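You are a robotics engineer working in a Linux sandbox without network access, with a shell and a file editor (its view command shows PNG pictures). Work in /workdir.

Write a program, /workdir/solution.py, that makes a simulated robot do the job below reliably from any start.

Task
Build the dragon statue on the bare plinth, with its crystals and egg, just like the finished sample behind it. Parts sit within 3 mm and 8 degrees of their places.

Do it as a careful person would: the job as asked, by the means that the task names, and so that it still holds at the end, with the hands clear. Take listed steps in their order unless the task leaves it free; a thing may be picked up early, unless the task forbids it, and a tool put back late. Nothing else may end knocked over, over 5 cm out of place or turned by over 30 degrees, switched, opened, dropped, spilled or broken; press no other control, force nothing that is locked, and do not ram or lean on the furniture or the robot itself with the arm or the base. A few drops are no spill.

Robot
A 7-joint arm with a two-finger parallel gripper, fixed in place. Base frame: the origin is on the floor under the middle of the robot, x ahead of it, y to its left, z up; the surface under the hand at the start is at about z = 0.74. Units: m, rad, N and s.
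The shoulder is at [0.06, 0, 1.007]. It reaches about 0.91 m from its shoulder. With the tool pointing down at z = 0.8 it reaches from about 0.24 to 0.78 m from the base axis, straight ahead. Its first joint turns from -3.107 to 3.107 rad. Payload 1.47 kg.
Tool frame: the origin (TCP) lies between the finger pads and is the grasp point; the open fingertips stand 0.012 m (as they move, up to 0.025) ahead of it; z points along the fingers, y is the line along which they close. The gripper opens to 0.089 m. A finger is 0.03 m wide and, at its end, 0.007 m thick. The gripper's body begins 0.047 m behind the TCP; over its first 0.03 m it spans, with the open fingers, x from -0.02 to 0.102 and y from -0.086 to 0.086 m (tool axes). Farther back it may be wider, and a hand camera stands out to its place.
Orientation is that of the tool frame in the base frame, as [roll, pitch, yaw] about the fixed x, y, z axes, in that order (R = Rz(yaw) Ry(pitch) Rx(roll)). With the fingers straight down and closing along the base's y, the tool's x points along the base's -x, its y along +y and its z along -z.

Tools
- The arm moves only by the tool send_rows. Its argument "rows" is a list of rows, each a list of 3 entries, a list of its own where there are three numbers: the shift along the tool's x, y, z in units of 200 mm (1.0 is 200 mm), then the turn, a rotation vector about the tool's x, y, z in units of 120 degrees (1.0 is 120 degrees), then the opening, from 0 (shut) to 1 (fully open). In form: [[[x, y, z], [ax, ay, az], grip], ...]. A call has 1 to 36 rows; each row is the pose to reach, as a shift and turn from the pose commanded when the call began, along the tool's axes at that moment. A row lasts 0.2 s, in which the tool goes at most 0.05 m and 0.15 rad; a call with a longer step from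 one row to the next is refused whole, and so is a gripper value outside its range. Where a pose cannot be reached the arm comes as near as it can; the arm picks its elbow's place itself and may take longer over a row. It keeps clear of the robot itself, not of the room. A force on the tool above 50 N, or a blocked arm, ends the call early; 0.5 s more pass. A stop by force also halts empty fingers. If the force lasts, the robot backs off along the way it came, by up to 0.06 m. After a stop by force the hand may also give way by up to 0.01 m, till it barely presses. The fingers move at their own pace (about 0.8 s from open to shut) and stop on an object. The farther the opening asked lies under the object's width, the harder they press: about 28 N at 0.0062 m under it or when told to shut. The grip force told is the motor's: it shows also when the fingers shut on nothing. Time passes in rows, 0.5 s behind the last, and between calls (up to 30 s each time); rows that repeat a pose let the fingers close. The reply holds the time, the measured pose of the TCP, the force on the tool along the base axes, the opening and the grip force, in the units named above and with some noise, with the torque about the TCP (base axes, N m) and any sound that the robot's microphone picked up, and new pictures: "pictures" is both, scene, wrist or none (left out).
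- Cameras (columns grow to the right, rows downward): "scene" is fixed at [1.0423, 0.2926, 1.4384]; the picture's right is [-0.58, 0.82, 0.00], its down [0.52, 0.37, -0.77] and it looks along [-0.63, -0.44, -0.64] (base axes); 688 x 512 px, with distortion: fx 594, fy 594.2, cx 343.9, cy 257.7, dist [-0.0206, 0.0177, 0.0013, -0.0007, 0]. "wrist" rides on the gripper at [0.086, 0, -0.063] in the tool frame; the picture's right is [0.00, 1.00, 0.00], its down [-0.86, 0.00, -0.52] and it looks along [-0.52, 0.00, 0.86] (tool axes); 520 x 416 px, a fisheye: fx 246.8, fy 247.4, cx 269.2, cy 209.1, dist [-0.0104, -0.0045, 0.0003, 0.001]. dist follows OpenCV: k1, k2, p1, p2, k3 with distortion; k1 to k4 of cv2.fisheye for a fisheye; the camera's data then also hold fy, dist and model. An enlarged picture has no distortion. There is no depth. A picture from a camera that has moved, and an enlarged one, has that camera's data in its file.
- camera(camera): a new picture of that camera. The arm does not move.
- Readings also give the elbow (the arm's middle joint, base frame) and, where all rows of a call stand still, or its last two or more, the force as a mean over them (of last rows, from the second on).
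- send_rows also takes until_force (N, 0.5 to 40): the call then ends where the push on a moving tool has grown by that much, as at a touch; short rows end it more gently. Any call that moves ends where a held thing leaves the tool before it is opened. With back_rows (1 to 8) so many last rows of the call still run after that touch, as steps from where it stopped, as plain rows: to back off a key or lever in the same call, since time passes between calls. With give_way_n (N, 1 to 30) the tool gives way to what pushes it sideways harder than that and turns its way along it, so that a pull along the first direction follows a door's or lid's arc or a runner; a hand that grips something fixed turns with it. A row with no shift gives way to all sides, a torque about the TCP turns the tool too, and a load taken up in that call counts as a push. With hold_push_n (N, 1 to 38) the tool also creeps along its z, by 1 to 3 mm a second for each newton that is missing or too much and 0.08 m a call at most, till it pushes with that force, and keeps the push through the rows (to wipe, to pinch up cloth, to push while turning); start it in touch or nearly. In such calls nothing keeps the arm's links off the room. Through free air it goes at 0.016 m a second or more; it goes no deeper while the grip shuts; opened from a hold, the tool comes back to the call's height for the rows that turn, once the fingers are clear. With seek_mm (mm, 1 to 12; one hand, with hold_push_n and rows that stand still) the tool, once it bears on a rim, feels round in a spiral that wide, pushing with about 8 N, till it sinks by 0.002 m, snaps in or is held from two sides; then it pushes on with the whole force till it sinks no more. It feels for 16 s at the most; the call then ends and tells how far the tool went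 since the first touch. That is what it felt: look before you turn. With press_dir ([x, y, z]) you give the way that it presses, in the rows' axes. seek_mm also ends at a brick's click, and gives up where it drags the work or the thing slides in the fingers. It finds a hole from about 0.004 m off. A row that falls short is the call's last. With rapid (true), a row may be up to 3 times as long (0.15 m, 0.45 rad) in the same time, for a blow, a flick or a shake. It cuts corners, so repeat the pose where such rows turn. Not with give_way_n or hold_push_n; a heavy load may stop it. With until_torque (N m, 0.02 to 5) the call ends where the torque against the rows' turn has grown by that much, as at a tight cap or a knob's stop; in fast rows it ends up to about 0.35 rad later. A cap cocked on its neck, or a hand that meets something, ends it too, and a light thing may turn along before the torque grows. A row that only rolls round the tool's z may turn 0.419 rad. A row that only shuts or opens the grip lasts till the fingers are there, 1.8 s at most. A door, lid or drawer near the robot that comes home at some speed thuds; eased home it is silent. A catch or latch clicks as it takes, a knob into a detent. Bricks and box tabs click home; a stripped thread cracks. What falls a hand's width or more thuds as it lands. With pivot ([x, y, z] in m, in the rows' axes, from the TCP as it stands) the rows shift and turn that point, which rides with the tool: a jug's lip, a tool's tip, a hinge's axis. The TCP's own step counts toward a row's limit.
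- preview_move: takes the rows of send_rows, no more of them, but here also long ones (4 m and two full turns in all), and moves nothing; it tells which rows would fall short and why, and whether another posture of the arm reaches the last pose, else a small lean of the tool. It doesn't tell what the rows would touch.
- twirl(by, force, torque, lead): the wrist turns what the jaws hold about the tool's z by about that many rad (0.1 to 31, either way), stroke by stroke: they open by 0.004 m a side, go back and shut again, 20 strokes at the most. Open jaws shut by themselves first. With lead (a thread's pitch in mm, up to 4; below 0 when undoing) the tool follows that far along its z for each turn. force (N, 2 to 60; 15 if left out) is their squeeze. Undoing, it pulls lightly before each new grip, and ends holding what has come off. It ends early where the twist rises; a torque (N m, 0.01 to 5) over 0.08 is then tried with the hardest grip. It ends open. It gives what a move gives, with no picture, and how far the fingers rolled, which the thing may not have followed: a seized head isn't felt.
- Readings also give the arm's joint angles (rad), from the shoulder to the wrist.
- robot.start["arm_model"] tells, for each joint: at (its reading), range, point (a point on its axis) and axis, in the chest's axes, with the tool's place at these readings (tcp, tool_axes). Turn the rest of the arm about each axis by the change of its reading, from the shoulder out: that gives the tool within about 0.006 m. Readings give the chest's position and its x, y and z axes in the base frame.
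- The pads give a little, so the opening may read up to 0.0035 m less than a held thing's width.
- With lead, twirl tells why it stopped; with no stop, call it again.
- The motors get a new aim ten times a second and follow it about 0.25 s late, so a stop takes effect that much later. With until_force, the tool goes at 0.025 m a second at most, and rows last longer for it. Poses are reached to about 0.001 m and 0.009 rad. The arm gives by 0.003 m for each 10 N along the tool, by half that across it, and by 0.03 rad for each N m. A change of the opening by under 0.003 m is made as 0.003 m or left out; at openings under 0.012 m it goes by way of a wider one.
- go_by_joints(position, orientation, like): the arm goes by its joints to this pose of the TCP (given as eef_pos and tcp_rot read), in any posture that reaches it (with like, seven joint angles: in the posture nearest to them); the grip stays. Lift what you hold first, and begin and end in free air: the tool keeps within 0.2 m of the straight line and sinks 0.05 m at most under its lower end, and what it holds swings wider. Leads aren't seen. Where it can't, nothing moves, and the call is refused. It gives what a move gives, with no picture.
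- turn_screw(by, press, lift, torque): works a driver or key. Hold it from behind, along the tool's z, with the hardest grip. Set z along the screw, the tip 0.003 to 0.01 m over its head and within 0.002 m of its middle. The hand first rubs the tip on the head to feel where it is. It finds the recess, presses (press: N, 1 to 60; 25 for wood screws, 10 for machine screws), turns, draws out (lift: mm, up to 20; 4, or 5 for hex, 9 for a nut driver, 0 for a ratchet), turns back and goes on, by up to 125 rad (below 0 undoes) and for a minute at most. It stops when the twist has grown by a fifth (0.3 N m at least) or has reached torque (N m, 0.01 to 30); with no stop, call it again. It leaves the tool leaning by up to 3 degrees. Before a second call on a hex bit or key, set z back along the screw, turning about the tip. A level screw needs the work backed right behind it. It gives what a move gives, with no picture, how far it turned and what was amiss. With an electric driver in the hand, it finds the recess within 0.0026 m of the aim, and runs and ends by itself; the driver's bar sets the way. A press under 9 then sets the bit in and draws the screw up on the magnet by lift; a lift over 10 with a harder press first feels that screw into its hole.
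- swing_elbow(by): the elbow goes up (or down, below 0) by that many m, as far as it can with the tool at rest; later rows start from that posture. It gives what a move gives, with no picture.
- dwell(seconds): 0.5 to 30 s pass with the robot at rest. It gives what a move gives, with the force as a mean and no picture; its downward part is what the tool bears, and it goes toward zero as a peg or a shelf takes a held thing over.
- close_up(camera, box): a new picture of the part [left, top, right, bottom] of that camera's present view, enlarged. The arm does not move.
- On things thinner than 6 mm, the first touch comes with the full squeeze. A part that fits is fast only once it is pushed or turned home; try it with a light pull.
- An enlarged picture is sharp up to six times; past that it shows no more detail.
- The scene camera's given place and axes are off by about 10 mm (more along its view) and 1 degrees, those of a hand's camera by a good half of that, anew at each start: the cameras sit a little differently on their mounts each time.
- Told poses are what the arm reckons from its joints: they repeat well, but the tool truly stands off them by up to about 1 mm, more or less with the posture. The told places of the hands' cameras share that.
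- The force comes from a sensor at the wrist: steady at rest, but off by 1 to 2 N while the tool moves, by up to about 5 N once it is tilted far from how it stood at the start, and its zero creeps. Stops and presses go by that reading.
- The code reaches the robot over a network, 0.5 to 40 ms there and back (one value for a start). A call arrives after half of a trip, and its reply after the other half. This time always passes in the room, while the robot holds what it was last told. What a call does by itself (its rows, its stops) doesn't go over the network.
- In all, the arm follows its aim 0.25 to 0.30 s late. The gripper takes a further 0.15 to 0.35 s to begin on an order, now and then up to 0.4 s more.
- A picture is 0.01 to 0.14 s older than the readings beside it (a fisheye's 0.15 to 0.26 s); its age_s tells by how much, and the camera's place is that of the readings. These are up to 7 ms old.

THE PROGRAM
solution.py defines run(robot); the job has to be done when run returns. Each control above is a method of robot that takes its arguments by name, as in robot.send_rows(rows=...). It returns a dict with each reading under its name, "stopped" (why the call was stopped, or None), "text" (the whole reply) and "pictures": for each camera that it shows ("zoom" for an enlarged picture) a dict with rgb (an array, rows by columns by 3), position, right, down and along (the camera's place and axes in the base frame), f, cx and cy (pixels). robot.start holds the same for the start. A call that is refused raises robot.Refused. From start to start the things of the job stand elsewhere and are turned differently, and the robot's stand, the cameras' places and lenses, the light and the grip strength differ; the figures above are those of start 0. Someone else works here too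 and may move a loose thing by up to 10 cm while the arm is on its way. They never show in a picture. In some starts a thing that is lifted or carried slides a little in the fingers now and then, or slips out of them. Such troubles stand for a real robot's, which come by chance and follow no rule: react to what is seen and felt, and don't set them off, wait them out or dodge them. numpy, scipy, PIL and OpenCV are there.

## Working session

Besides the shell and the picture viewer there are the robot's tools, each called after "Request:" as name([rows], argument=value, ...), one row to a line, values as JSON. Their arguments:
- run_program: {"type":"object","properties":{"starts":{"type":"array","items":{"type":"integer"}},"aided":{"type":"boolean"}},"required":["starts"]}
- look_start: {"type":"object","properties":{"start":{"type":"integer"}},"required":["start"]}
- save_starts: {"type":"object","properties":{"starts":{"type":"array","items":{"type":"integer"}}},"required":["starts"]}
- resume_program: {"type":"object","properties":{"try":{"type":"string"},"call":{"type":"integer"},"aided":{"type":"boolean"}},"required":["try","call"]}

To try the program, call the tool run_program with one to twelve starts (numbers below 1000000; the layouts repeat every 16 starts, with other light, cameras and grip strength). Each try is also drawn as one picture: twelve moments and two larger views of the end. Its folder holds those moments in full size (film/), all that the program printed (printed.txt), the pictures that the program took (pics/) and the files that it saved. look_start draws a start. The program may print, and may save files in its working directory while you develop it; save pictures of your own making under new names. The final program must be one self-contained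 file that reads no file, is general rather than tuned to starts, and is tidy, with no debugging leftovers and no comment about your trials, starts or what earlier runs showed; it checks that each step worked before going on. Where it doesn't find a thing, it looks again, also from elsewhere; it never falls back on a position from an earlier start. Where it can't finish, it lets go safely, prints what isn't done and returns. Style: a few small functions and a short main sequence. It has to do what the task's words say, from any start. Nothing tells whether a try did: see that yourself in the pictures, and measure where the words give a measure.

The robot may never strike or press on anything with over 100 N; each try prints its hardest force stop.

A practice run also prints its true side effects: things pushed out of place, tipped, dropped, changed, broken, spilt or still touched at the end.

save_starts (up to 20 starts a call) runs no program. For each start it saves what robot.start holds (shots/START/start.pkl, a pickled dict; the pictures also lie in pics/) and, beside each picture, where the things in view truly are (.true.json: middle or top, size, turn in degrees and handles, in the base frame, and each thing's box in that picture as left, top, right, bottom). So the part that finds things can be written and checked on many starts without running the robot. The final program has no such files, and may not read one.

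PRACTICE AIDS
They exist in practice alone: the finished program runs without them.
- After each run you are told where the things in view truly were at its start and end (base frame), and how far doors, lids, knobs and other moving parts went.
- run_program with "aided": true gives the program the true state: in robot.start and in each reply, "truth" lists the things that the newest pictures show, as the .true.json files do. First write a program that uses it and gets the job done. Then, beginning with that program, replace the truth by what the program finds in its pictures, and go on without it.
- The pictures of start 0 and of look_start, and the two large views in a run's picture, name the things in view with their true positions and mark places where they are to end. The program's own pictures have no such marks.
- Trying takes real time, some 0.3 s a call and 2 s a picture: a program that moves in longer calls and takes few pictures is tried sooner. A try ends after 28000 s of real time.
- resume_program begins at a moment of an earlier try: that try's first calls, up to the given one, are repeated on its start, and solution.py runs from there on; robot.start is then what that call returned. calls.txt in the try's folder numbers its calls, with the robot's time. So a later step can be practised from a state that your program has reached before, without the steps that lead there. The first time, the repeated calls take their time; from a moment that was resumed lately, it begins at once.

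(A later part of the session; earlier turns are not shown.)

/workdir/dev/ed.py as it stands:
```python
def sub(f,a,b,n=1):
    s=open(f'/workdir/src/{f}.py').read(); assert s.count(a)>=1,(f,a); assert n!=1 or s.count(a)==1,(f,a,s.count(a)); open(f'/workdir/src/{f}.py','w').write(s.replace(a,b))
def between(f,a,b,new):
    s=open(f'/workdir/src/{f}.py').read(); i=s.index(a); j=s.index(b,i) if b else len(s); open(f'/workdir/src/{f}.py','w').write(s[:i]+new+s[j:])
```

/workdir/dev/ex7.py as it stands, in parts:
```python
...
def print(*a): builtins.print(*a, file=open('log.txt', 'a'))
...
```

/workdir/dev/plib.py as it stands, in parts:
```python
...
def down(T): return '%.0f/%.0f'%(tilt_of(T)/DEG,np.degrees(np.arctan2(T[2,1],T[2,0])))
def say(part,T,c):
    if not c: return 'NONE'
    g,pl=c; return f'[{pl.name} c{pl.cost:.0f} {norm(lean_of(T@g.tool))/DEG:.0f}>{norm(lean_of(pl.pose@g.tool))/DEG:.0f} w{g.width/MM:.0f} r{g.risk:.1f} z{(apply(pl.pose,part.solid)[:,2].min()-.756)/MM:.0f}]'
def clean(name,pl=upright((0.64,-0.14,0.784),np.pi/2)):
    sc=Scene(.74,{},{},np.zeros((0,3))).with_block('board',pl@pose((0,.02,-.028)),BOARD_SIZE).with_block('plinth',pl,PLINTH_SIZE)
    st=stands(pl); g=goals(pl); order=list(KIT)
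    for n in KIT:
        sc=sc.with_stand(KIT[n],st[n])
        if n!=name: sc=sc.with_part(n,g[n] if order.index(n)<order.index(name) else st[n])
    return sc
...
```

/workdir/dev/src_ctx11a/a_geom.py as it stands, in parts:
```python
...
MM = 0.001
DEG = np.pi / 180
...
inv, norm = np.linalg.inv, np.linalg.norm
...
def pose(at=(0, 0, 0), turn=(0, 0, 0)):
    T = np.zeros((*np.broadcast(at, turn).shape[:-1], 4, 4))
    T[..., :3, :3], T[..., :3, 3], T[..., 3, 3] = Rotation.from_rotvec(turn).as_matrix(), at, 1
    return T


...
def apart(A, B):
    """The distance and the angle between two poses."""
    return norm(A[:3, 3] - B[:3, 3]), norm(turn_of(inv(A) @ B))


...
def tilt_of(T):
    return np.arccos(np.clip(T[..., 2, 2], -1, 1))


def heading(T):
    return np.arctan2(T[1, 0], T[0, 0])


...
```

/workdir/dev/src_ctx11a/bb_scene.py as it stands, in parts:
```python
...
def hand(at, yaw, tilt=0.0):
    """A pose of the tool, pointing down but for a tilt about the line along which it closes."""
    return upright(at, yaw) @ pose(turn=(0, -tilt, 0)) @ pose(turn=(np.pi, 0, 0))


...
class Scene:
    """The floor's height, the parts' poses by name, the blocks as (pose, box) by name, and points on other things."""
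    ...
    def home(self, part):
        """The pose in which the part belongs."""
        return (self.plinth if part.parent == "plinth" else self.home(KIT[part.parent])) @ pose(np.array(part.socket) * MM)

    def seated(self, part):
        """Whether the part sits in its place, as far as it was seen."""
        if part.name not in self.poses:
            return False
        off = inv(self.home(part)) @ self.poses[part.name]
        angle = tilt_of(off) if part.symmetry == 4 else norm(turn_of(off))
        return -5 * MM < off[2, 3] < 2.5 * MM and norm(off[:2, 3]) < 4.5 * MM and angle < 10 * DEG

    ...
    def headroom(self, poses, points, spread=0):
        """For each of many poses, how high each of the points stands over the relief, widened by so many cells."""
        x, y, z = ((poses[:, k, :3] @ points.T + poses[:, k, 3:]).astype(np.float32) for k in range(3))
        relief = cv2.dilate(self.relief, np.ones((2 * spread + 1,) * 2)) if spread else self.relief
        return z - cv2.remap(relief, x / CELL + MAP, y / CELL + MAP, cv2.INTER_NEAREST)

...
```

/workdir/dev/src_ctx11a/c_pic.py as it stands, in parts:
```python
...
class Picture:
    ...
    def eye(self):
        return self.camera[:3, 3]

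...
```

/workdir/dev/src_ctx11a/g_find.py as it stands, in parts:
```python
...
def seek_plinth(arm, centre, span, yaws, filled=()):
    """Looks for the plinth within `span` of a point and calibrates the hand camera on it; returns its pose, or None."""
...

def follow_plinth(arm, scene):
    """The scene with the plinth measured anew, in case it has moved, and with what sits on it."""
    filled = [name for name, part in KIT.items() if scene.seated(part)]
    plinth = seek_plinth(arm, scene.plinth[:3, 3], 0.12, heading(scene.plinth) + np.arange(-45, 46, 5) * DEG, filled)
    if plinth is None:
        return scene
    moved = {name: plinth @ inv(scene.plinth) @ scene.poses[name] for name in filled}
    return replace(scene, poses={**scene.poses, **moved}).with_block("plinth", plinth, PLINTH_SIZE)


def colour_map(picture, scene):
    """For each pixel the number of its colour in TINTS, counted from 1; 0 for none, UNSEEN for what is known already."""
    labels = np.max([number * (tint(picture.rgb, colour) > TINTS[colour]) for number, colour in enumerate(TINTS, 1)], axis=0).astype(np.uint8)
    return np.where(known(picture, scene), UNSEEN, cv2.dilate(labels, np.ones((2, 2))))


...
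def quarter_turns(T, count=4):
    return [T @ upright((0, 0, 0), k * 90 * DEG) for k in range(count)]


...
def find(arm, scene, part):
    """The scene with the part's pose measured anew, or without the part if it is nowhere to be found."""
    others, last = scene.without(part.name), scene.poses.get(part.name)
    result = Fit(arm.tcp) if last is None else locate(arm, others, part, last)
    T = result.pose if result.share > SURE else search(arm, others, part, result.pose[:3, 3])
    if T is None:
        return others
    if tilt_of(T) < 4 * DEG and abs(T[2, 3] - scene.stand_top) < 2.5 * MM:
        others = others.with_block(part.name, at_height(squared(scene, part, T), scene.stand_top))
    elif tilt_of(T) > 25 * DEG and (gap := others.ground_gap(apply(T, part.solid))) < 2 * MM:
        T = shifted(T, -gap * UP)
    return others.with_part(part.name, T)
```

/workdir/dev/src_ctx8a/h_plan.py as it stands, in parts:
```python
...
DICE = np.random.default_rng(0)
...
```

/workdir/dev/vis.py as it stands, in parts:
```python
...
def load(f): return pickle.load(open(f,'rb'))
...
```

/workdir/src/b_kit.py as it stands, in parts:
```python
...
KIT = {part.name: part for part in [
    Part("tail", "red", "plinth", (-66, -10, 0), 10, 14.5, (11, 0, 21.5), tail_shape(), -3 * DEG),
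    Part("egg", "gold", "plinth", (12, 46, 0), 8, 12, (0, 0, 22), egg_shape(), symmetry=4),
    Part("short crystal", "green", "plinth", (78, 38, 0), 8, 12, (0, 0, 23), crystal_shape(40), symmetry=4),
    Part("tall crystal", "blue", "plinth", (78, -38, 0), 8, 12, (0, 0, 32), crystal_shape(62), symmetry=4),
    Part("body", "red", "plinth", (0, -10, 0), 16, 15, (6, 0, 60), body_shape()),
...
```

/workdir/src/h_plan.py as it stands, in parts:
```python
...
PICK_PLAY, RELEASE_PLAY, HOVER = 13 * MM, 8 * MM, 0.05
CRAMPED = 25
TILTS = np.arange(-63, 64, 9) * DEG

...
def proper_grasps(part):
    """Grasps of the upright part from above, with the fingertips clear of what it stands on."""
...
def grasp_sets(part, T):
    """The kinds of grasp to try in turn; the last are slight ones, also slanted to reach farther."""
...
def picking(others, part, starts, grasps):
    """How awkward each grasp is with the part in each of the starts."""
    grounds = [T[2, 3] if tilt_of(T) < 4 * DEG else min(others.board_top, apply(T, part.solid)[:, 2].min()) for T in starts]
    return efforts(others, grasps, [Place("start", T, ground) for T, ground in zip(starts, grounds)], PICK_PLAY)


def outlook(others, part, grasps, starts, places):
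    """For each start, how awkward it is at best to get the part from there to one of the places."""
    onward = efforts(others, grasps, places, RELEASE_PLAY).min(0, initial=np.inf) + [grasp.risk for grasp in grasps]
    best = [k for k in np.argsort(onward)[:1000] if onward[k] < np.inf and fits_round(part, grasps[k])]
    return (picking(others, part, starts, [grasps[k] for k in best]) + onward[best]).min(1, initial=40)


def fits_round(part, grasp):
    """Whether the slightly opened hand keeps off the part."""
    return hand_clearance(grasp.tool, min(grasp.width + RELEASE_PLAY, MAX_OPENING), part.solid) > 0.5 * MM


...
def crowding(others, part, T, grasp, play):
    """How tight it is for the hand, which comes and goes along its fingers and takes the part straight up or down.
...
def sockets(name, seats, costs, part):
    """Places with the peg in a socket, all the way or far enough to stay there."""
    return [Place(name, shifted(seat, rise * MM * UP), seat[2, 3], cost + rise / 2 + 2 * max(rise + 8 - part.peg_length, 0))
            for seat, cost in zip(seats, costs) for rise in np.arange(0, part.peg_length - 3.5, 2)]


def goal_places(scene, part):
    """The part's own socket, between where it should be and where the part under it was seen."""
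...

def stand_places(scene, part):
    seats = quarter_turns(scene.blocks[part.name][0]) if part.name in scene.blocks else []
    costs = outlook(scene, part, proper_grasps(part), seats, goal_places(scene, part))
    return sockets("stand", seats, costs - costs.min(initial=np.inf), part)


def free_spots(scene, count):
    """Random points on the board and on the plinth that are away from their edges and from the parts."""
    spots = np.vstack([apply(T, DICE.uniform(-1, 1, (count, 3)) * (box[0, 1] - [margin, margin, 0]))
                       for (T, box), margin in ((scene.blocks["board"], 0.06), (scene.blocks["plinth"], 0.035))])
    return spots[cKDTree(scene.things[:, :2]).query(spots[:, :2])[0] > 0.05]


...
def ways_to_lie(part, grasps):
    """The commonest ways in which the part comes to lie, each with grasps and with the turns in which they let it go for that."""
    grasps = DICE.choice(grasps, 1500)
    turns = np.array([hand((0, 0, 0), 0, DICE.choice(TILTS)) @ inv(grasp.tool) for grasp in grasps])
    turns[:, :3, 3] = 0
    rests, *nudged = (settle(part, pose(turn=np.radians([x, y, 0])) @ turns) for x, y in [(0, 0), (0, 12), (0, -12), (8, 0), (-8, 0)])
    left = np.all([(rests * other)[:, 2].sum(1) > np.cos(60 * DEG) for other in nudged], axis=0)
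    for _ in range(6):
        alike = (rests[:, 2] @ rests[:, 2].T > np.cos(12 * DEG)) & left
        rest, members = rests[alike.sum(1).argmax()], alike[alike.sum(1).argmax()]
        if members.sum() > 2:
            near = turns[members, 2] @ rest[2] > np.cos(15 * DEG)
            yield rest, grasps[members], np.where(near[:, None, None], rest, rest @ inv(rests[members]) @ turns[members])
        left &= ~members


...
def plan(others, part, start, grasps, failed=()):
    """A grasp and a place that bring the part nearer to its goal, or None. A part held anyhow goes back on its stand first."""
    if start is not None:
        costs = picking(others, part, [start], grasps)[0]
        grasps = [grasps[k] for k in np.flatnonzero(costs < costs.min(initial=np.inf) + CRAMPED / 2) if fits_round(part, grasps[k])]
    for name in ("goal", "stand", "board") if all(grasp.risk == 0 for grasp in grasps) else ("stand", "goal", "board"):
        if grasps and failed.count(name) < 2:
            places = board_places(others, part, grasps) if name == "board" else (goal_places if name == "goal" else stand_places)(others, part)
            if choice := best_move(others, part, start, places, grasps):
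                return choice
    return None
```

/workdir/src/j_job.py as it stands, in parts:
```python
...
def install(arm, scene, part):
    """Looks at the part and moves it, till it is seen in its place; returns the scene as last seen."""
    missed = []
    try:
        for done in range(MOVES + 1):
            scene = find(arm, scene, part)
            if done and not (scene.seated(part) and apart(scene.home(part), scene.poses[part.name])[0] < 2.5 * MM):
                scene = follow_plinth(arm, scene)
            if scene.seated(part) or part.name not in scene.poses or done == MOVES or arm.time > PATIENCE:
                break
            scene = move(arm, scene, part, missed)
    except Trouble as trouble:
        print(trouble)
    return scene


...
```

View /workdir/v/a.png

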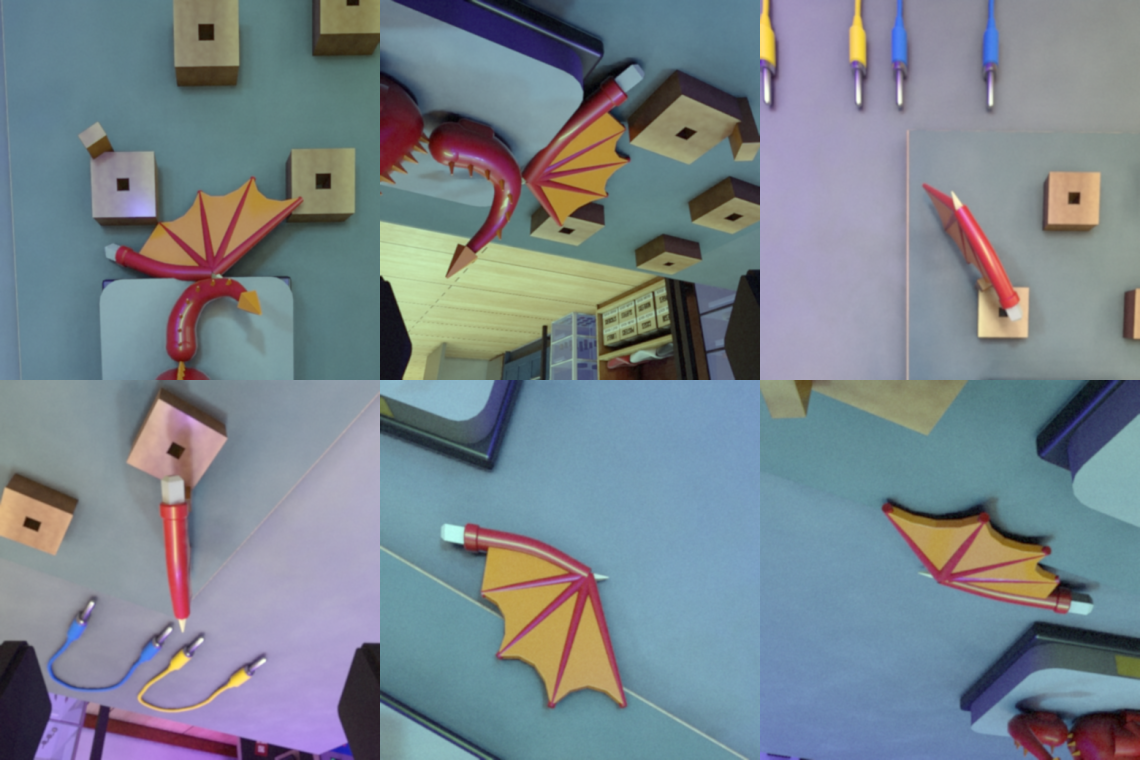

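```bash
cd /workdir && cat > dev/t60.py <<'EOF'
exec(open("/workdir/dev/plib.py").read())
def nones(runs,names):
    for R in sorted(glob.glob('runs/'+runs)):
        last=None
        L=[l for l in open(R+'/log.txt') if ' plan ' in l or 'there is no' in l]
        run=0
        for l in L:
            run=run+1 if 'NONE' in l else 0
            if run>=4:
                k=int(l.split(' k')[-1].split()[0]); d=NS(**load(R+'/k%03d_plan.pkl'%k))
                if d.start is not None and any(n in d.part for n in names) and (last is None or apart(last,d.start)[0]>5*MM):
                    last=d.start; yield R,k,d
if __name__=='__main__':
  for R,k,d in nones(sys.argv[1],sys.argv[2].split(',')):
    part,others,T=KIT[d.part],Scene(**d.others),d.start
    print(R[-7:],k,d.part,T[:3,3]/MM,down(T),'yaw %.0f'%(heading(T)/DEG),flush=True)
    for j,G in enumerate(grasp_sets(part,T)):
        c=picking(others,part,[T],G)[0]; ok=np.flatnonzero(c<np.inf); free=np.flatnonzero(c<CRAMPED)
        fit_=[i for i in ok if fits_round(part,G[i])]
        cr=[i for i in fit_[::max(1,len(fit_)//60)] if crowding(others,part,T,G[i],PICK_PLAY)<np.inf]
        print('   set',j,len(G),'reach',len(ok),'free',len(free),'fits',len(fit_),'uncrowded/60',len(cr),say(part,T,plan(others,part,T,G)),flush=True)
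EOF
python3 dev/t60.py '02[5-7]*' wing,body,neck,head,tail,egg
```

```text
start80 10 egg [823.01   7.5  755.76] 104/90 yaw -114
   set 0 8210 reach 928 free 0 fits 928 uncrowded/60 0 NONE
   set 1 16448 reach 2685 free 0 fits 2685 uncrowded/60 0 NONE
   set 2 16758 reach 1840 free 0 fits 1840 uncrowded/60 0 NONE
   set 3 16470 reach 1235 free 0 fits 1235 uncrowded/60 0 NONE
start81 18 tail [ 497.37 -190.64  774.82] 128/61 yaw 32
   set 0 4530 reach 1706 free 0 fits 1703 uncrowded/60 0 NONE
   set 1 7370 reach 3236 free 60 fits 3224 uncrowded/60 1 [board c19 54>63 w13 r8.8 z26]
   set 2 3166 reach 647 free 59 fits 641 uncrowded/60 5 [board c19 62>63 w13 r10.2 z26]
   set 3 1852 reach 365 free 73 fits 364 uncrowded/60 12 [board c20 51>63 w12 r8.8 z26]
start82 10 tail [ 551.94 -197.36  775.01] 141/70 yaw -29
   set 0 866 reach 142 free 21 fits 142 uncrowded/60 9 [board c41 0>4 w18 r3.7 z32]
   set 1 1998 reach 620 free 61 fits 619 uncrowded/60 6 [board c42 0>2 w18 r3.7 z32]
   set 2 2550 reach 182 free 20 fits 179 uncrowded/60 8 [board c40 13>13 w22 r7.9 z27]
   set 3 3020 reach 111 free 6 fits 108 uncrowded/60 4 [board c42 18>9 w11 r10.9 z27]
start83 8 tail [507.37 -80.63 775.09] 144/84 yaw -99
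   set 0 864 reach 117 free 29 fits 117 uncrowded/60 29 [board c43 0>7 w18 r4.2 z33]
   set 1 2070 reach 547 free 147 fits 547 uncrowded/60 16 [board c21 36>63 w10 r8.7 z28]
   set 2 3612 reach 170 free 44 fits 170 uncrowded/60 22 [board c43 4>5 w11 r7.3 z33]
   set 3 3714 reach 122 free 38 fits 122 uncrowded/60 16 [board c40 11>11 w18 r6.4 z28]
start84 5 tail [489.31   1.63 775.28] 139/65 yaw -93
   set 0 944 reach 173 free 0 fits 173 uncrowded/60 0 NONE
   set 1 2014 reach 631 free 0 fits 629 uncrowded/60 0 NONE
   set 2 4570 reach 362 free 0 fits 362 uncrowded/60 0 NONE
   set 3 7680 reach 520 free 3 fits 520 uncrowded/60 0 [board c43 15>0 w38 r12.8 z27]
start85 10 egg [545.32  53.29 771.32] 104/-140 yaw -62
   set 0 8318 reach 3624 free 0 fits 3624 uncrowded/60 0 NONE
   set 1 16466 reach 9167 free 4 fits 9167 uncrowded/60 0 NONE
   set 2 15510 reach 4060 free 0 fits 4060 uncrowded/60 0 NONE
   set 3 12892 reach 2266 free 0 fits 2266 uncrowded/60 0 NONE
start86 25 egg [ 479.52 -484.6   767.7 ] 84/66 yaw -143
   set 0 8186 reach 2502 free 0 fits 2502 uncrowded/60 0 NONE
   set 1 16032 reach 6086 free 0 fits 6086 uncrowded/60 0 NONE
   set 2 15236 reach 3184 free 0 fits 3184 uncrowded/60 0 NONE
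   set 3 14088 reach 2589 free 0 fits 2589 uncrowded/60 0 NONE
start92 26 egg [632.73  -7.57 771.65] 104/-22 yaw 69
   set 0 7996 reach 3192 free 0 fits 3192 uncrowded/60 0 NONE
   set 1 16022 reach 8131 free 0 fits 8131 uncrowded/60 0 NONE
   set 2 16446 reach 4410 free 0 fits 4410 uncrowded/60 0 NONE
   set 3 16498 reach 2147 free 0 fits 2147 uncrowded/60 0 NONE
tart111 41 right wing [ 594.92 -313.43  769.89] 70/-43 yaw 45
   set 0 46 reach 10 free 0 fits 10 uncrowded/60 0 NONE
   set 1 100 reach 23 free 0 fits 23 uncrowded/60 0 NONE
   set 2 80 reach 24 free 0 fits 24 uncrowded/60 0 NONE
   set 3 90 reach 26 free 0 fits 26 uncrowded/60 0 NONE
tart112 6 egg [ 520.55 -440.25  772.37] 96/40 yaw -176
   set 0 8924 reach 5050 free 719 fits 5050 uncrowded/60 0 NONE
   set 1 17020 reach 10136 free 1532 fits 10136 uncrowded/60 0 NONE
   set 2 16498 reach 7498 free 711 fits 7498 uncrowded/60 0 NONE
   set 3 15914 reach 4269 free 83 fits 4269 uncrowded/60 0 NONE
tart112 20 egg [ 681.53 -301.64  767.08] 85/-142 yaw 172
   set 0 8346 reach 2275 free 31 fits 2275 uncrowded/60 0 NONE
   set 1 16098 reach 5303 free 115 fits 5303 uncrowded/60 0 NONE
   set 2 16324 reach 3567 free 98 fits 3567 uncrowded/60 0 NONE
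   set 3 16348 reach 2011 free 66 fits 2011 uncrowded/60 0 NONE
tart113 55 left wing [ 759.22 -202.09  750.11] 96/72 yaw 20
   set 0 1324 reach 116 free 0 fits 112 uncrowded/60 0 NONE
   set 1 2502 reach 282 free 0 fits 264 uncrowded/60 0 NONE
   set 2 490 reach 2 free 0 fits 2 uncrowded/60 0 NONE
   set 3 98 reach 0 free 0 fits 0 uncrowded/60 0 NONE
tart117 54 right wing [ 692.21 -361.62  823.07] 69/31 yaw 63
   set 0 2810 reach 1044 free 736 fits 1027 uncrowded/60 41 NONE
   set 1 3482 reach 1284 free 919 fits 1248 uncrowded/60 44 NONE
   set 2 2218 reach 932 free 650 fits 932 uncrowded/60 45 NONE
   set 3 1418 reach 612 free 405 fits 612 uncrowded/60 53 [board c59 24>45 w11 r10.7 z11]
tart117 98 right wing [ 687.04 -462.03  752.44] 43/111 yaw -164
   set 0 28 reach 0 free 0 fits 0 uncrowded/60 0 NONE
   set 1 108 reach 4 free 0 fits 0 uncrowded/60 0 NONE
   set 2 150 reach 0 free 0 fits 0 uncrowded/60 0 NONE
   set 3 200 reach 0 free 0 fits 0 uncrowded/60 0 NONE
```

```bash
cd /workdir && grep -n -E "follow_plinth|STOP|====" runs/027_start117/log.txt | cut -c1-170 | sed -n 1,60p; python3 - <<'EOF'
import json,glob
f=sorted(glob.glob('/workdir/shots/*/pics/*scene.true.json'))[0]
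d=json.load(open(f)); print(f)
for t in (d if isinstance(d,list) else d.get('things',d)): print(str(t)[:200])
EOF
```

```text
7: 142.5 ==== tail call 88
16: 275.0 follow_plinth moved [-0.1  0.3  0.2] -0.3 (1.7s)
30: 488.9 follow_plinth moved [-0.  -0.1  0.1] -0.1 (1.2s)
54: 781.5 follow_plinth moved [-0.   0.1 -0. ] 0.1 (1.6s)
64: 927.2 follow_plinth moved [-0.  -0.1 -0.2] 0.0 (1.4s)
73:1065.4 follow_plinth moved [0.2 0.2 0.1] 0.1 (1.5s)
83:1222.0 follow_plinth moved [-0.3 -0.2  0. ] -0.2 (1.6s)
93:1375.0 follow_plinth moved [ 0.3  0.1 -0.8] -0.0 (1.5s)
102:1520.6 follow_plinth moved [-0.   0.1  0.2] 0.1 (1.4s)
123:1820.8 follow_plinth moved [-0.2 -0.2  0.4] -0.1 (1.6s)
132:1963.9 follow_plinth moved [-0.1  0.  -0.1] -0.2 (1.5s)
141:2112.4 follow_plinth moved [0.3 0.1 0.1] 0.2 (1.5s)
152:2228.9 follow_plinth moved [-0.3 -0.2  0.2] -0.2 (1.6s)
161:2307.5 ==== egg call 1570
173:2418.4 ==== short crystal call 1643
183:2522.1 ==== tall crystal call 1705
193:2618.5 ==== body call 1766
202:2759.9 follow_plinth moved [0.2 0.6 0.2] 0.0 (1.6s)
211:2842.5 ==== neck call 1900
221:2937.8 ==== right wing call 1957
225:2971.8       STOP send_rows stopped in row 4: the held thing left the tool; the commanded pose is now the measured one
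229:3067.8 follow_plinth moved [-0.3 -0.3  0.3] -0.0 (1.5s)
235:3067.8 ==== left wing call 2039
239:3119.4       STOP send_rows stopped in row 10: the held thing left the tool; the commanded pose is now the measured one
244:3220.2 follow_plinth moved [ 0.3  0.4 -0.5] 0.0 (1.3s)
251:3400.5 follow_plinth moved [-0.2 -0.2  0.4] -0.1 (1.3s)
253:3414.0       STOP send_rows stopped in row 1: the held thing left the tool; the commanded pose is now the measured one
258:3510.7 follow_plinth moved [ 0.1  0.  -0.1] -0.0 (1.4s)
261:3526.4       STOP send_rows stopped in row 1: the held thing left the tool; the commanded pose is now the measured one
266:3621.3 follow_plinth moved [ 0.1 -0.1  0.2] 0.1 (1.3s)
272:3731.2 follow_plinth moved [-0.3 -0.1 -0.3] -0.0 (1.4s)
282:3913.5 follow_plinth moved [0.2 0.1 0.1] -0.0 (1.3s)
324:4406.9 follow_plinth moved [-4.3  6.3 -0. ] 0.7 (1.3s)
341:4566.5 ==== right wing call 3011
361:4838.4 follow_plinth moved [0.  0.  0.1] 0.0 (1.3s)
366:4870.1       STOP send_rows stopped in row 18: the held thing left the tool; the commanded pose is now the measured one
372:5109.4 follow_plinth moved [ 0.1 -0.1  0. ] -0.0 (1.4s)
378:5109.4 ==== head call 3343
397:5247.9 ==== right wing call 3429
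409:5534.6 follow_plinth moved [-0.1  0.  -0.3] -0.0 (1.4s)
426:    log('====', part.name, 'call', STATE.get('calls')); r = _install(arm, scene, part)
/workdir/shots/0/pics/000_scene.true.json
{'name': 'dragon body', 'centre': [0.535, 0.062, 0.803], 'size': [0.09, 0.078, 0.089], 'yaw': -90.0, 'tilt': 0, 'foot_top_z': [0.759, 0.848], 'box': [383, 334, 452, 410]}
{'name': 'dragon tail', 'centre': [0.533, -0.319, 0.793], 'size': [0.058, 0.06, 0.069], 'yaw': -90.0, 'tilt': 0, 'foot_top_z': [0.759, 0.828], 'box': [202, 241, 224, 289]}
{'name': 'tall crystal', 'centre': [0.53, -0.43, 0.799], 'size': [0.019, 0.019, 0.074], 'yaw': -90.0, 'tilt': 0, 'foot_top_z': [0.762, 0.836], 'box': [159, 224, 180, 256]}
{'name': 'short crystal', 'centre': [0.63, 0.15, 0.788], 'size': [0.019, 0.019, 0.052], 'yaw': -90.0, 'tilt': 0, 'foot_top_z': [0.762, 0.814], 'box': [427, 446, 450, 475]}
{'name': 'dragon egg', 'centre': [0.53, 0.155, 0.785], 'size': [0.026, 0.026, 0.046], 'yaw': -90.0, 'tilt': 0, 'foot_top_z': [0.762, 0.807], 'box': [468, 394, 488, 419]}
{'name': 'right dragon wing', 'centre': [0.712, -0.346, 0.817], 'size': [0.089, 0.06, 0.113], 'yaw': -90.0, 'tilt': 0, 'foot_top_z': [0.761, 0.874], 'box': [69, 282, 151, 339]}
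{'name': 'left dragon wing', 'centre': [0.713, 0.084, 0.817], 'size': [0.089, 0.06, 0.113], 'yaw': -90.0, 'tilt': 0, 'foot_top_z': [0.761, 0.874], 'box': [335, 407, 375, 518]}
{'name': 'dragon neck', 'centre': [0.628, -0.41, 0.792], 'size': [0.03, 0.024, 0.063], 'yaw': 0.0, 'tilt': 0, 'foot_top_z': [0.761, 0.824], 'box': [123, 258, 143, 294]}
{'name': 'dragon head', 'centre': [0.62, 0.046, 0.79], 'size': [0.053, 0.03, 0.057], 'yaw': -90.0, 'tilt': 0, 'foot_top_z': [0.762, 0.819], 'box': [349, 382, 389, 429]}
{'name': 'bare dragon plinth', 'centre': [0.64, -0.14, 0.77], 'size': [0.214, 0.14, 0.028], 'yaw': -90.0, 'tilt': 0, 'foot_top_z': [0.756, 0.784], 'box': [167, 307, 342, 445]}
{'name': 'figurine board', 'centre': [0.62, -0.14, 0.764], 'size': [0.68, 0.32, 0.048], 'yaw': -90.0, 'tilt': 0, 'foot_top_z': [0.74, 0.788], 'box': [33, 232, 526, 517]}
```

```bash
cd /workdir && sed -n 283,340p runs/027_start117/log.txt | cut -c1-210; grep -n -i -E "board|plinth" runs/027_start117/*.txt | grep -v log.txt | cut -c1-300 | head
```

```text
3913.5 plan stand cost 0.1 rise 0 lean 53 roll -0.8 width 76.3 risk 5.6 () k70 | pick lean 36 roll -0.6 of 1660 (0.4s)
3939.1    closed p589 p590 opening 71.0 force [-3.3 -0.4  8.9] [576.5  80.6 779. ] yaw 147 tilt 88.1 | err [ -5.9  -2.8 -14.8] true yaw -60.0 tilt 93 age 0
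3941.0 pick True opening 71.0 of 76.3 call 2554 (0.1s)
3962.6 fit_in_hand 0.90 563 tip [-8.9 25.6  1.6] turn [ 60.8  10.7 -57.7] open 10.2 [704.4 -77.6 985.2] yaw 166 tilt 21.3 | err [-0.8 -0.9  1.8] true yaw -15.0 tilt 21 age 0 k71 (15.4s)
3962.6 plan stand cost 0.1 rise 0 lean 30 roll 0.6 width 10.2 risk 5.6 [] k72 (0.0s)
3991.4 sink 14.9 (0.0s)
4001.3 sink 14.4 (0.0s)
4011.5 sink 14.4 (0.0s)
4021.8 sink 14.2 (0.0s)
4035.9 sink 13.8 (0.0s)
4036.7 plug_in False (0.2s)
4056.5 fit_in_hand 0.93 560 tip [-2.6  0.6 -1.6] turn [ 0.6 -3.4 -2.7] open 11.5 [657.2 -96.8 946.7] yaw -119 tilt 21.9 | err [ 0.1 -0.   0.8] true yaw 61.0 tilt 22 age 0 k73 (0.4s)
4056.5 plan stand cost 0.1 rise 0 lean 33 roll 0.6 width 11.5 risk 5.6 ['stand'] k74 (0.0s)
4071.9 sink 12.3 (0.0s)
4082.7 sink 12.0 (0.0s)
4093.9 sink 11.7 (0.0s)
4104.7 sink 11.6 (0.0s)
4115.9 sink 11.5 (0.0s)
4116.8 plug_in False (0.2s)
4136.8 fit_in_hand 0.90 530 tip [-4.8 -0.  -6.3] turn [-0.2 -4.7 -0. ] open 11.2 [650.1 -96.7 949.1] yaw -122 tilt 24.6 | err [ 0.1 -0.2  0.6] true yaw 58.0 tilt 24 age 0 k75 (0.4s)
4136.8 plan goal cost 0.0 rise 0 lean 38 roll 1.8 width 11.2 risk 5.6 ['stand', 'stand'] k76 (0.0s)
4157.2 sink 12.8 (0.0s)
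4167.9 sink 12.7 (0.0s)
4178.5 sink 12.8 (0.0s)
4189.2 sink 12.8 (0.0s)
4199.9 sink 12.8 (0.0s)
4200.8 plug_in False (0.1s)
4220.2 fit_in_hand 0.90 784 tip [-0.3 -0.4 -1.3] turn [-0.1 -0.3  0.2] open 11.2 [560.4 -63.2 906. ] yaw -154 tilt 18.1 | err [0.2 0.3 1.2] true yaw 26.0 tilt 18 age 0 k77 (0.4s)
4220.2 plan goal cost 0.0 rise 0 lean 38 roll 1.8 width 11.2 risk 5.6 ['stand', 'stand', 'goal'] k78 (0.0s)
4238.3 sink 13.7 (0.0s)
4248.6 sink 13.4 (0.0s)
4259.0 sink 13.6 (0.0s)
4269.2 sink 13.5 (0.0s)
4279.6 sink 13.4 (0.0s)
4280.4 plug_in False (0.1s)
4299.8 fit_in_hand 0.92 845 tip [-0.2  0.2 -0.2] turn [ 0.1 -0.  -0.2] open 11.2 [560.4 -64.1 905.8] yaw -153 tilt 17.9 | err [ 0.2 -0.1  1.3] true yaw 26.0 tilt 18 age 0 k79 (0.4s)
4299.8 plan NONE ['stand', 'stand', 'goal', 'goal'] k80 (0.4s)
4307.9 set_down None (0.0s)
4365.7 identify left wing 0.95 [ 474.2 -137.4  770.4] yaw -147 tilt 20.9 | err [ 0.5  0.9 -0.1] true yaw 33.0 tilt 21 age 0 p627 k81 (12.2s)
4384.3 match_plinth 0.30 [ 637.1 -182.7  785.3] 89.9 (0.0s)
4406.9 calibrate [ 635.8 -182.4  785.3] 90.57 mount [-0.3 -1.3  1.4] [ 0.1  0.4 -0.3] share 0.85 (0.9s)
4406.9 follow_plinth moved [-4.3  6.3 -0. ] 0.7 (1.3s)
4406.9 plan goal cost 0.0 rise 0 lean 15 roll 1.8 width 11.2 risk 0.0 ()  | pick lean 6 roll -0.3 of 58 (0.1s)
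4421.3 pick True opening 12.2 of 11.2 call 2906 (0.0s)
4444.1 fit_in_hand 0.77 561 tip [-3.2  1.5 -1.9] turn [-2.5 -2.2  1.8] open 10.9 [766.2  -2.7 812.2] yaw 151 tilt 18.6 | err [ 1.9 -3.2  3.4] true yaw -29.0 tilt 19 age 0 k82 (0.4s)
4444.1 plan goal cost 0.0 rise 0 lean 17 roll 1.7 width 10.9 risk 0.0 []  (0.0s)
4460.3 sink 13.4 (0.0s)
4470.4 sink 13.2 (0.0s)
4480.8 sink 13.3 (0.0s)
4491.0 sink 13.4 (0.0s)
4501.5 sink 13.2 (0.0s)
4502.3 plug_in False (0.1s)
4521.6 fit_in_hand 0.93 604 tip [-5.1 -0.3 -3. ] turn [ 0.7 -3.8  0.7] open 10.9 [747.9 -25.8 808.5] yaw -153 tilt 9.2 | err [-0.2 -0.4  1.7] true yaw 27.0 tilt 9 age 0 k83 (0.4s)
4521.6 plan goal cost 0.0 rise 0 lean 21 roll 1.7 width 10.9 risk 0.0 ['goal']  (0.0s)
4542.8 sink 1.5 (0.0s)
4546.0 plug_in True (0.0s)
4566.5 locate left wing 0.83 [ 633.3 -188.   860. ] yaw 90 tilt 4.8 | err [-1.3 -0.3  0.1] true yaw -90.0 tilt 5 age 0 p647 (0.5s)
4566.5   seated True [-0.6  0.5  0.8] [-3.5 -3.4 -0.8] call 3011
```

```bash
cd /workdir && cat > /tmp/e2.py <<'EOF'
exec(open('/workdir/dev/ed.py').read())
between('h_plan','def stand_places(scene, part):','def free_spots','''def stand_places(scene, part):
    """The sockets of the free stands that take the part's peg."""
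    stands = [T for name, (T, _) in scene.blocks.items() if name in KIT and KIT[name].peg_width == part.peg_width]
    seats = np.reshape([quarter_turns(T) for T in stands] or [scene.plinth], (-1, 4, 4))
    seats = seats[scene.headroom(seats, part.solid[part.solid[:, 2] > 0]).min(1) > -4 * MM]
    costs = outlook(scene, part, proper_grasps(part), seats, goal_places(scene, part))
    return sockets("stand", seats, costs - costs.min(initial=np.inf), part)


''')
sub('h_plan','''    turns = np.array([hand((0, 0, 0), 0, DICE.choice(TILTS)) @ inv(grasp.tool) for grasp in grasps])
''','''    turns = np.array([hand((0, 0, 0), 0, DICE.choice(TILTS)) @ pose(turn=(DICE.choice(SLOPES), 0, 0)) @ inv(grasp.tool) for grasp in grasps])
''')
sub('h_plan','TILTS = np.arange(-63, 64, 9) * DEG','TILTS, SLOPES = np.arange(-63, 64, 9) * DEG, np.radians([0, 0, 0, 0, -25, 25])')
sub('h_plan','goes back on its stand first','goes on a stand first')
between('g_find','def follow_plinth','def colour_map','''def follow_plinth(arm, scene, part=None):
    """The scene with the plinth measured anew; the board and what is on it, but for this part, have moved with it."""
    filled = [name for name in KIT if scene.seated(KIT[name])]
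    plinth = seek_plinth(arm, scene.plinth[:3, 3], 0.12, heading(scene.plinth) + np.arange(-45, 46, 5) * DEG, filled)
    shift = np.eye(4) if plinth is None else plinth @ inv(scene.plinth)
    return replace(scene, poses={name: T if KIT[name] is part else shift @ T for name, T in scene.poses.items()},
                   blocks={name: (shift @ T, box) for name, (T, box) in scene.blocks.items()})


''')
sub('g_find','''    if tilt_of(T) < 4 * DEG and abs(T[2, 3] - scene.stand_top) < 2.5 * MM:
''','''    if tilt_of(T) < 4 * DEG and abs(T[2, 3] - scene.stand_top) < 2.5 * MM and apart(T, scene.blocks.get(part.name, [T])[0])[0] < 6 * MM:
''')
sub('j_job','''            scene = find(arm, scene, part)
            if done and not (scene.seated(part) and apart(scene.home(part), scene.poses[part.name])[0] < 2.5 * MM):
                scene = follow_plinth(arm, scene)
''','''            expected, scene = scene.poses.get(part.name), find(arm, scene, part)
            if expected is None or apart(expected, scene.poses.get(part.name, arm.tcp))[0] > (2.5 if done else 6) * MM:
                scene = follow_plinth(arm, scene, part)
''')
EOF
python3 /tmp/e2.py && grep -n "stand_places" -A8 src/h_plan.py | head -12; cat dev/t51.py; cat dev/t53.py
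```

```text
177:def stand_places(scene, part):
178-    """The sockets of the free stands that take the part's peg."""
179-    stands = [T for name, (T, _) in scene.blocks.items() if name in KIT and KIT[name].peg_width == part.peg_width]
180-    seats = np.reshape([quarter_turns(T) for T in stands] or [scene.plinth], (-1, 4, 4))
181-    seats = seats[scene.headroom(seats, part.solid[part.solid[:, 2] > 0]).min(1) > -4 * MM]
182-    costs = outlook(scene, part, proper_grasps(part), seats, goal_places(scene, part))
183-    return sockets("stand", seats, costs - costs.min(initial=np.inf), part)
184-
185-
--
226:    onward, places = stand_places(scene, part) + goal_places(scene, part), []
227-    for rest, holds, turns in ways_to_lie(part, grasps):
exec(open("/workdir/dev/plib.py").read())
def chain(others,part,T):
    s=down(T); ok=False
    for step in range(4):
        t=time.time(); j,c=next(((j,c) for j,G in enumerate(grasp_sets(part,T)) if (c:=plan(others,part,T,G))),(9,None)); s+=f' set{j} '+say(part,T,c)+'%.0fs'%(time.time()-t)
        if not c or c[1].name!='board': ok=bool(c); break
        P_=c[1].pose; turn=P_.copy(); turn[:3,3]=0; rest=settle(part,turn[None]); low=apply(P_,part.solid)[:,2].min()
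        T=laid(part,np.r_[apply(P_,part.centre_of_mass)[:2],.784 if low>.783 and abs(apply(inv(others.plinth),apply(P_,part.centre_of_mass))[0])<.1 else .774 if low>.773 else .756][None],rest)[0]; s+=' '+down(P_)+'~'+down(T)
    return ok,s
rng=np.random.default_rng(1)
for name in sys.argv[1].split(','):
    part=KIT[name]
    for k in range(int(sys.argv[2])):
        pl=upright((rng.choice([.54,.59,.64,.69]),rng.choice([-.09,-.14,-.19]),.784),np.pi/2); sc=clean(name,pl)
        while True:
            rest=settle(part,pose(turn=Rotation.random(1,rng).as_rotvec())); a=rng.uniform()
            at=a*pl[:3,3]+(1-a)*sc.blocks[name][0][:3,3]+rng.normal(0,.06,3); at[2]=.756
            T=laid(part,at[None],rest)[0]
            if sc.over_board(at) and sc.headroom(T[None],part.surface,1).min()>-2*MM: break
        ok,s=chain(sc,part,T); print(name,pl[:2,3],at[:2],'OK ' if ok else 'BAD',s,flush=True)
exec(open("/workdir/dev/plib.py").read())
for x in (.54,.59,.64,.69):
  for y in (-.09,-.14,-.19,-.24):
    pl=upright((x,y,.784),np.pi/2); s=f'{x} {y}'
    for name,part in KIT.items():
        sc=clean(name,pl); T=stands(pl)[name]; c=plan(sc,part,T,proper_grasps(part))
        s+=' '+name[:2]+(' NONE' if not c else f' {c[1].name[0]}{norm(lean_of(T@c[0].tool))/DEG:.0f}/{max(crowding(sc,part,T,c[0],PICK_PLAY),crowding(sc,part,c[1].pose,c[0],RELEASE_PLAY)):.0f}')
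    print(s,flush=True)
```

```bash
cd /workdir && cat > /tmp/e3.py <<'EOF'
exec(open('/workdir/dev/ed.py').read())
between('h_plan','    stands = [T for name, (T, _) in scene.blocks.items() if name in KIT and','    costs = outlook(scene, part, proper_grasps(part), seats','''    stands = [T for name, (T, _) in scene.blocks.items() if name in KIT and KIT[name].peg_width == part.peg_width]
    above = part.solid[part.solid[:, 2] > 0]
    seats = [seat for T in stands for seat in quarter_turns(T) if scene.headroom(seat[None], above).min() > -4 * MM]
''')
EOF
python3 /tmp/e3.py && cat > /tmp/t.py <<'EOF'
exec(open("/workdir/dev/plib.py").read())
for name,part in KIT.items():
    sc=clean(name); t=time.time(); pl=stand_places(sc,part)
    print(name,len(pl),len({tuple(p.pose[:2,3].round(2)) for p in pl}),'%.1fs'%(time.time()-t), np.round([p.cost for p in pl if abs(p.pose[2,3]-p.ground)<1e-6],0))
EOF
python3 /tmp/t.py; (timeout 550 python3 dev/t51.py 'left wing' 8 > /tmp/o1.txt &  timeout 550 python3 dev/t51.py 'right wing' 8 > /tmp/o2.txt; wait); cat /tmp/o1.txt /tmp/o2.txt
```

```text
tail 24 1 0.0s [0. 0. 0. 0.]
egg 20 1 0.1s [0. 0. 0. 0.]
short crystal 40 2 0.1s [0. 0. 0. 0. 0. 0. 0. 0.]
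tall crystal 60 3 0.1s [0. 0. 0. 0. 0. 0. 0. 0. 0. 0. 0. 0.]
body 24 1 0.1s [0. 0. 0. 0.]
neck 40 2 0.0s [0. 0. 0. 0. 0. 0. 0. 0.]
right wing 80 4 0.1s [0. 0. 0. 0. 0. 0. 0. 0. 0. 0. 0. 0. 1. 1. 0. 0.]
left wing 100 5 0.1s [ 0.  0.  0.  0.  0.  0.  0.  0.  0.  0.  0.  0.  0. 10.  1.  0.  0.  1.  0.  0.]
head 115 6 0.1s [ 0.  0.  0.  0.  0.  0.  0.  0.  0.  0.  0.  0.  0.  0. 25. 25.  0. 25.  0.  0.  0.  0.  0.]
left wing [ 0.59 -0.14] [0.7 0. ] OK  35/2 set0 [stand c2 9>26 w13 r9.9 z9]7s
left wing [ 0.59 -0.14] [ 0.7 -0. ] OK  92/-121 set0 [board c19 0>0 w16 r7.3 z18]6s 92/-121~92/-121 set0 [stand c0 36>61 w79 r7.7 z5]1s
left wing [ 0.54 -0.09] [0.59 0.11] OK  92/58 set0 [board c19 0>0 w16 r7.3 z18]3s 92/58~92/58 set0 [stand c0 36>61 w79 r7.8 z5]2s
left wing [ 0.69 -0.14] [0.79 0.04] OK  92/58 set0 [board c20 0>0 w16 r7.3 z18]4s 92/58~92/58 set0 [stand c0 36>61 w79 r7.8 z5]1s
left wing [ 0.54 -0.09] [0.68 0.22] OK  92/-121 set0 [board c19 18>18 w16 r7.3 z18]4s 92/-121~92/-121 set0 [stand c0 36>61 w79 r7.7 z5]1s
left wing [ 0.59 -0.14] [ 0.71 -0.2 ] OK  92/58 set1 [board c19 0>0 w67 r10.7 z18]7s 92/58~92/58 set0 [stand c0 36>61 w79 r7.7 z5]1s
left wing [ 0.54 -0.14] [ 0.66 -0.04] OK  92/-121 set0 [board c19 0>0 w16 r7.3 z18]4s 92/-121~92/-121 set0 [stand c0 36>61 w79 r7.7 z5]2s
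left wing [ 0.64 -0.19] [ 0.75 -0.07] OK  92/-121 set0 [board c19 0>0 w79 r8.8 z18]4s 92/-121~92/-121 set0 [stand c0 36>61 w79 r7.7 z5]2s
right wing [ 0.59 -0.14] [ 0.7  -0.12] OK  92/-57 set1 [board c17 0>0 w65 r9.0 z18]11s 92/-57~92/-57 set0 [stand c0 36>61 w79 r6.0 z5]1s
right wing [ 0.69 -0.14] [ 0.82 -0.33] BAD 92/-57 set9 NONE3s
right wing [ 0.69 -0.14] [ 0.51 -0.38] OK  93/121 set0 [board c20 0>0 w15 r6.8 z18]4s 93/121~93/121 set0 [stand c0 36>62 w79 r5.9 z5]2s
right wing [ 0.54 -0.14] [ 0.67 -0.14] OK  92/-57 set0 [board c19 0>0 w15 r6.8 z23]4s 92/-57~92/-57 set0 [stand c0 36>61 w79 r6.0 z5]1s
right wing [ 0.64 -0.19] [ 0.75 -0.43] OK  93/121 set1 [board c20 36>36 w15 r9.7 z28]7s 93/121~93/121 set0 [stand c0 36>62 w79 r5.9 z5]1s
right wing [ 0.69 -0.14] [ 0.56 -0.21] OK  93/121 set0 [board c20 0>0 w15 r6.8 z18]4s 93/121~93/121 set0 [stand c0 36>62 w79 r5.9 z5]1s
right wing [ 0.64 -0.09] [ 0.76 -0.15] OK  93/121 set0 [board c17 9>9 w15 r8.7 z18]4s 93/121~93/121 set0 [stand c0 36>62 w79 r5.9 z5]1s
right wing [ 0.64 -0.09] [ 0.77 -0.26] OK  93/121 set0 [board c17 27>27 w15 r8.5 z18]4s 93/121~93/121 set0 [stand c0 36>62 w79 r5.8 z5]1s
```

```bash
cd /workdir && python3 dev/sumy.py '027*' body,neck,head | cut -c1-700; grep -n "identify" runs/027_start110/log.txt | grep body | cut -c1-200 | head -12;  grep -n "identify" runs/027_start115/log.txt | grep neck | cut -c1-200 | head
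```

```text
110 body @1250: L.90 left GONE I.87t92 [board 18>37 w58 r11] P H.77 down I.33t161! I.37t150! I.35t150! I.37t146! LOST
110 body @1806: I.40t143! I.37t156! I.38t146! I.39t150! LOST
110 body @2135: I.88t33 [stand 18>15 w62 r6] P left GONE I.35t136! I.90t58 [stand 0>58 w64 r10] P H.80 >s59 in L.86 H.85 >g in L.90 OK
110 neck @2599: L.78 left GONE I.84t107 [board 9>11 w67 r3] P H.82 down I.85t104 [stand 63>41 w21 r6] P H.82 >s42 in L.82 [g] P H.89 >g10 in L.84 OK
111 body @1147: L.88 DROP GONE I.78t100 NONE [board 63>54 w75 r13] P H.92 down I.78t104 [stand 45>60 w63 r10] P H.75 H.80 >s59 inX H.84 >s61 in L.87 [g] P H.84 >g in L.87 OK
112 body @661: L.91 DROP GONE I.34t25! I.38t136! I.85t36 [stand 0>36 w64 r8] P H.88 >s36 in L.89 [g] P H.89 >g in L.90 OK
113 body @1271: L.81 H.91 >g DROP I.79t139 [board 63>45 w62 r8] P H.68! H.89 down I.32t158! I.82t35 [stand 36>1 w61 r7] P H.88 >s in L.86 [g] P H.88 >g in L.87 OK
113 neck @1928: L.86 H.93 >g left I.78t94 [board 0>1 w25 r6] P H.87 >b18 down I.81t93 [stand 63>31 w23 r8] P H.92 >s31 in L.91 [g] P H.95 >g in L.84 OK
113 head @3258: L.82 DROP GONE I.81t152 [board 45>0 w43 r7] REF P H.85 down I.80t91 [board 54>45 w39 r2] P left GONE I.85t90 [board 0>0 w39 r3] P H.88 down I.78t90 [board 36>55 w39 r3] P H.87 down I.73t76 [board 9>13 w25 r7] P left GONE I.75t106 [board 0>9 w65 r4] P H.88 left I.84t93 NONE [stand 36>62 w7 r12] P H.92 >s60 in L.78 [g] P H.92 >g10 in L.79 OK
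114 body @1116: L.90 DROP GONE I.18t119! I.22t21! LOST
114 body @1441: LOST
114 body @1650: LOST
114 body @1827: LOST
114 body @2044: LOST
114 body @2223: LOST
115 body @828: L.89 H.87 >g DROP H.32! left GONE I.75t112 [stand 63>49 w49 r6] P H.77 >s48 in L.87 [g] P H.87 >g in L.80 OK
115 neck @1235: L.88 H.96 >g left I.76t93 [board 9>11 w27 r3] P H.89 down I.78t94 [stand 63>32 w26 r6] P H.91 >s31 in L.81 [g] P H.95 >g left I.83t109 [board 0>2 w22 r2] P H.92 down I.47t140! LOST
115 neck @4224: I.44t48! LOST
116 body @1685: L.61 left GONE I.69t113 [stand 54>60 w49 r9] P H.86 >s59 SHO REF REF in SHO SHO L.73 [g] P H.86 >g15 in L.69 OK
116 head @2402: L.67 DROP GONE I.66t92 [board 45>55 w39 r4] P H.88 down SHO I.69t76 [stand 63>16 w25 r4] P H.92 >s11 in L.63 [g] P H.85 >g in L.65 OK
117 body @2618: L.87 DROP GONE I.85 [g] P H.87 >g in L.84 OK
118 body @931: L.89 DROP GONE I.76t103 [stand 63>41 w63 r6] P H.82 >s39 in L.87 [g] P H.88 >g in L.87 OK
119 body @1039: L.87 H.88 >g DROP I.82t105 [board 9>18 w64 r6] P H.92 down I.78t104 [stand 45>60 w62 r10] P H.88 >s59 in L.82 [g] P H.88 >g in L.89 OK
119:1375.6 identify body 0.87 [609.9  32.8 799.1] yaw 25 tilt 91.7 | err [1.7 0.4 0.9] true yaw -153.0 tilt 91 age 0 p189 k19 (27.2s)
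128:1535.7 identify body 0.33 [ 710.8 -122.5  860.6] yaw -104 tilt 160.8 | err [7.1 3.4 7. ] true yaw 11.0 tilt 33 age 0 p215 k22 (10.5s)
129:1592.4 identify body 0.37 [ 702.3 -126.1  852.8] yaw -147 tilt 150.1 | err [3.3 6.4 0.4] true yaw 11.0 tilt 33 age 0 p227 k23 (13.2s)
130:1650.3 identify body 0.35 [ 701.4 -125.   852.6] yaw -150 tilt 149.7 | err [2.6 5.2 0.3] true yaw 11.0 tilt 33 age 0 p239 k24 (13.0s)
131:1701.3 identify body 0.37 [ 701.  -122.1  856.9] yaw -145 tilt 145.9 | err [1.5 0.3 6. ] true yaw 11.0 tilt 33 age 0 p248 k25 (11.7s)
137:1856.3 identify body 0.40 [ 700.3 -120.3  856.1] yaw -153 tilt 143.4 | err [0.5 0.3 5.8] true yaw 11.0 tilt 33 age 0 p283 k26 (13.9s)
138:1918.7 identify body 0.37 [ 709.1 -117.3  857.3] yaw 149 tilt 155.9 | err [3.8 7.  3.6] true yaw 11.0 tilt 33 age 0 p295 k27 (14.5s)
139:1979.1 identify body 0.38 [ 700.  -119.2  858.8] yaw -154 tilt 145.7 | err [-0.8  1.6  7.9] true yaw 11.0 tilt 33 age 0 p307 k28 (13.8s)
140:2037.7 identify body 0.39 [ 702.  -126.5  854. ] yaw -147 tilt 150.5 | err [2.8 6.2 1.4] true yaw 11.0 tilt 33 age 0 p318 k29 (9.3s)
148:2184.2 identify body 0.88 [ 707.5 -145.6  802. ] yaw -170 tilt 33.3 | err [0.8 0.4 1.4] true yaw 11.0 tilt 33 age 0 p352 k30 (13.2s)
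154:2276.1 identify body 0.35 [ 727.6 -100.3  841.4] yaw -135 tilt 135.9 | err [12.1 11.7 -9.1] true yaw 3.0 tilt 58 age 0 p367 k32 (15.1s)
155:2315.9 identify body 0.90 [ 725.6 -129.2  812.3] yaw -178 tilt 57.8 | err [0.7 0.2 1.2] true yaw 3.0 tilt 58 age 0 p373 k33 (17.4s)
108:1370.7 identify neck 0.76 [ 768.1 -150.8  752.2] yaw -40 tilt 93.1 | err [-1.3 -0.7  0.2] true yaw 140.0 tilt 93 age 0 p194 k17 (16.9s)
117:1518.6 identify neck 0.78 [487.4 -78.  767.8] yaw 132 tilt 93.6 | err [-0.8 -0.1 -0.5] true yaw -48.0 tilt 93 age 0 p220 k20 (7.8s)
137:1868.6 identify neck 0.83 [ 739.7 -137.8  757.7] yaw -19 tilt 109.3 | err [-1.8 -0.1  0.2] true yaw 166.0 tilt 109 age 0 p279 k25 (8.7s)
146:2181.5 identify neck 0.47 [824.2  62.4 813.4] yaw -16 tilt 139.5 | err [360.7  12.6  32.2] true yaw 33.0 tilt 108 age 0 p341 k28 (19.2s)
257:4517.9 identify neck 0.44 [835.   56.6 773.6] yaw 67 tilt 47.6 | err [361.3  31.7  15. ] true yaw 33.0 tilt 108 age 0 p720 k58 (17.1s)
```

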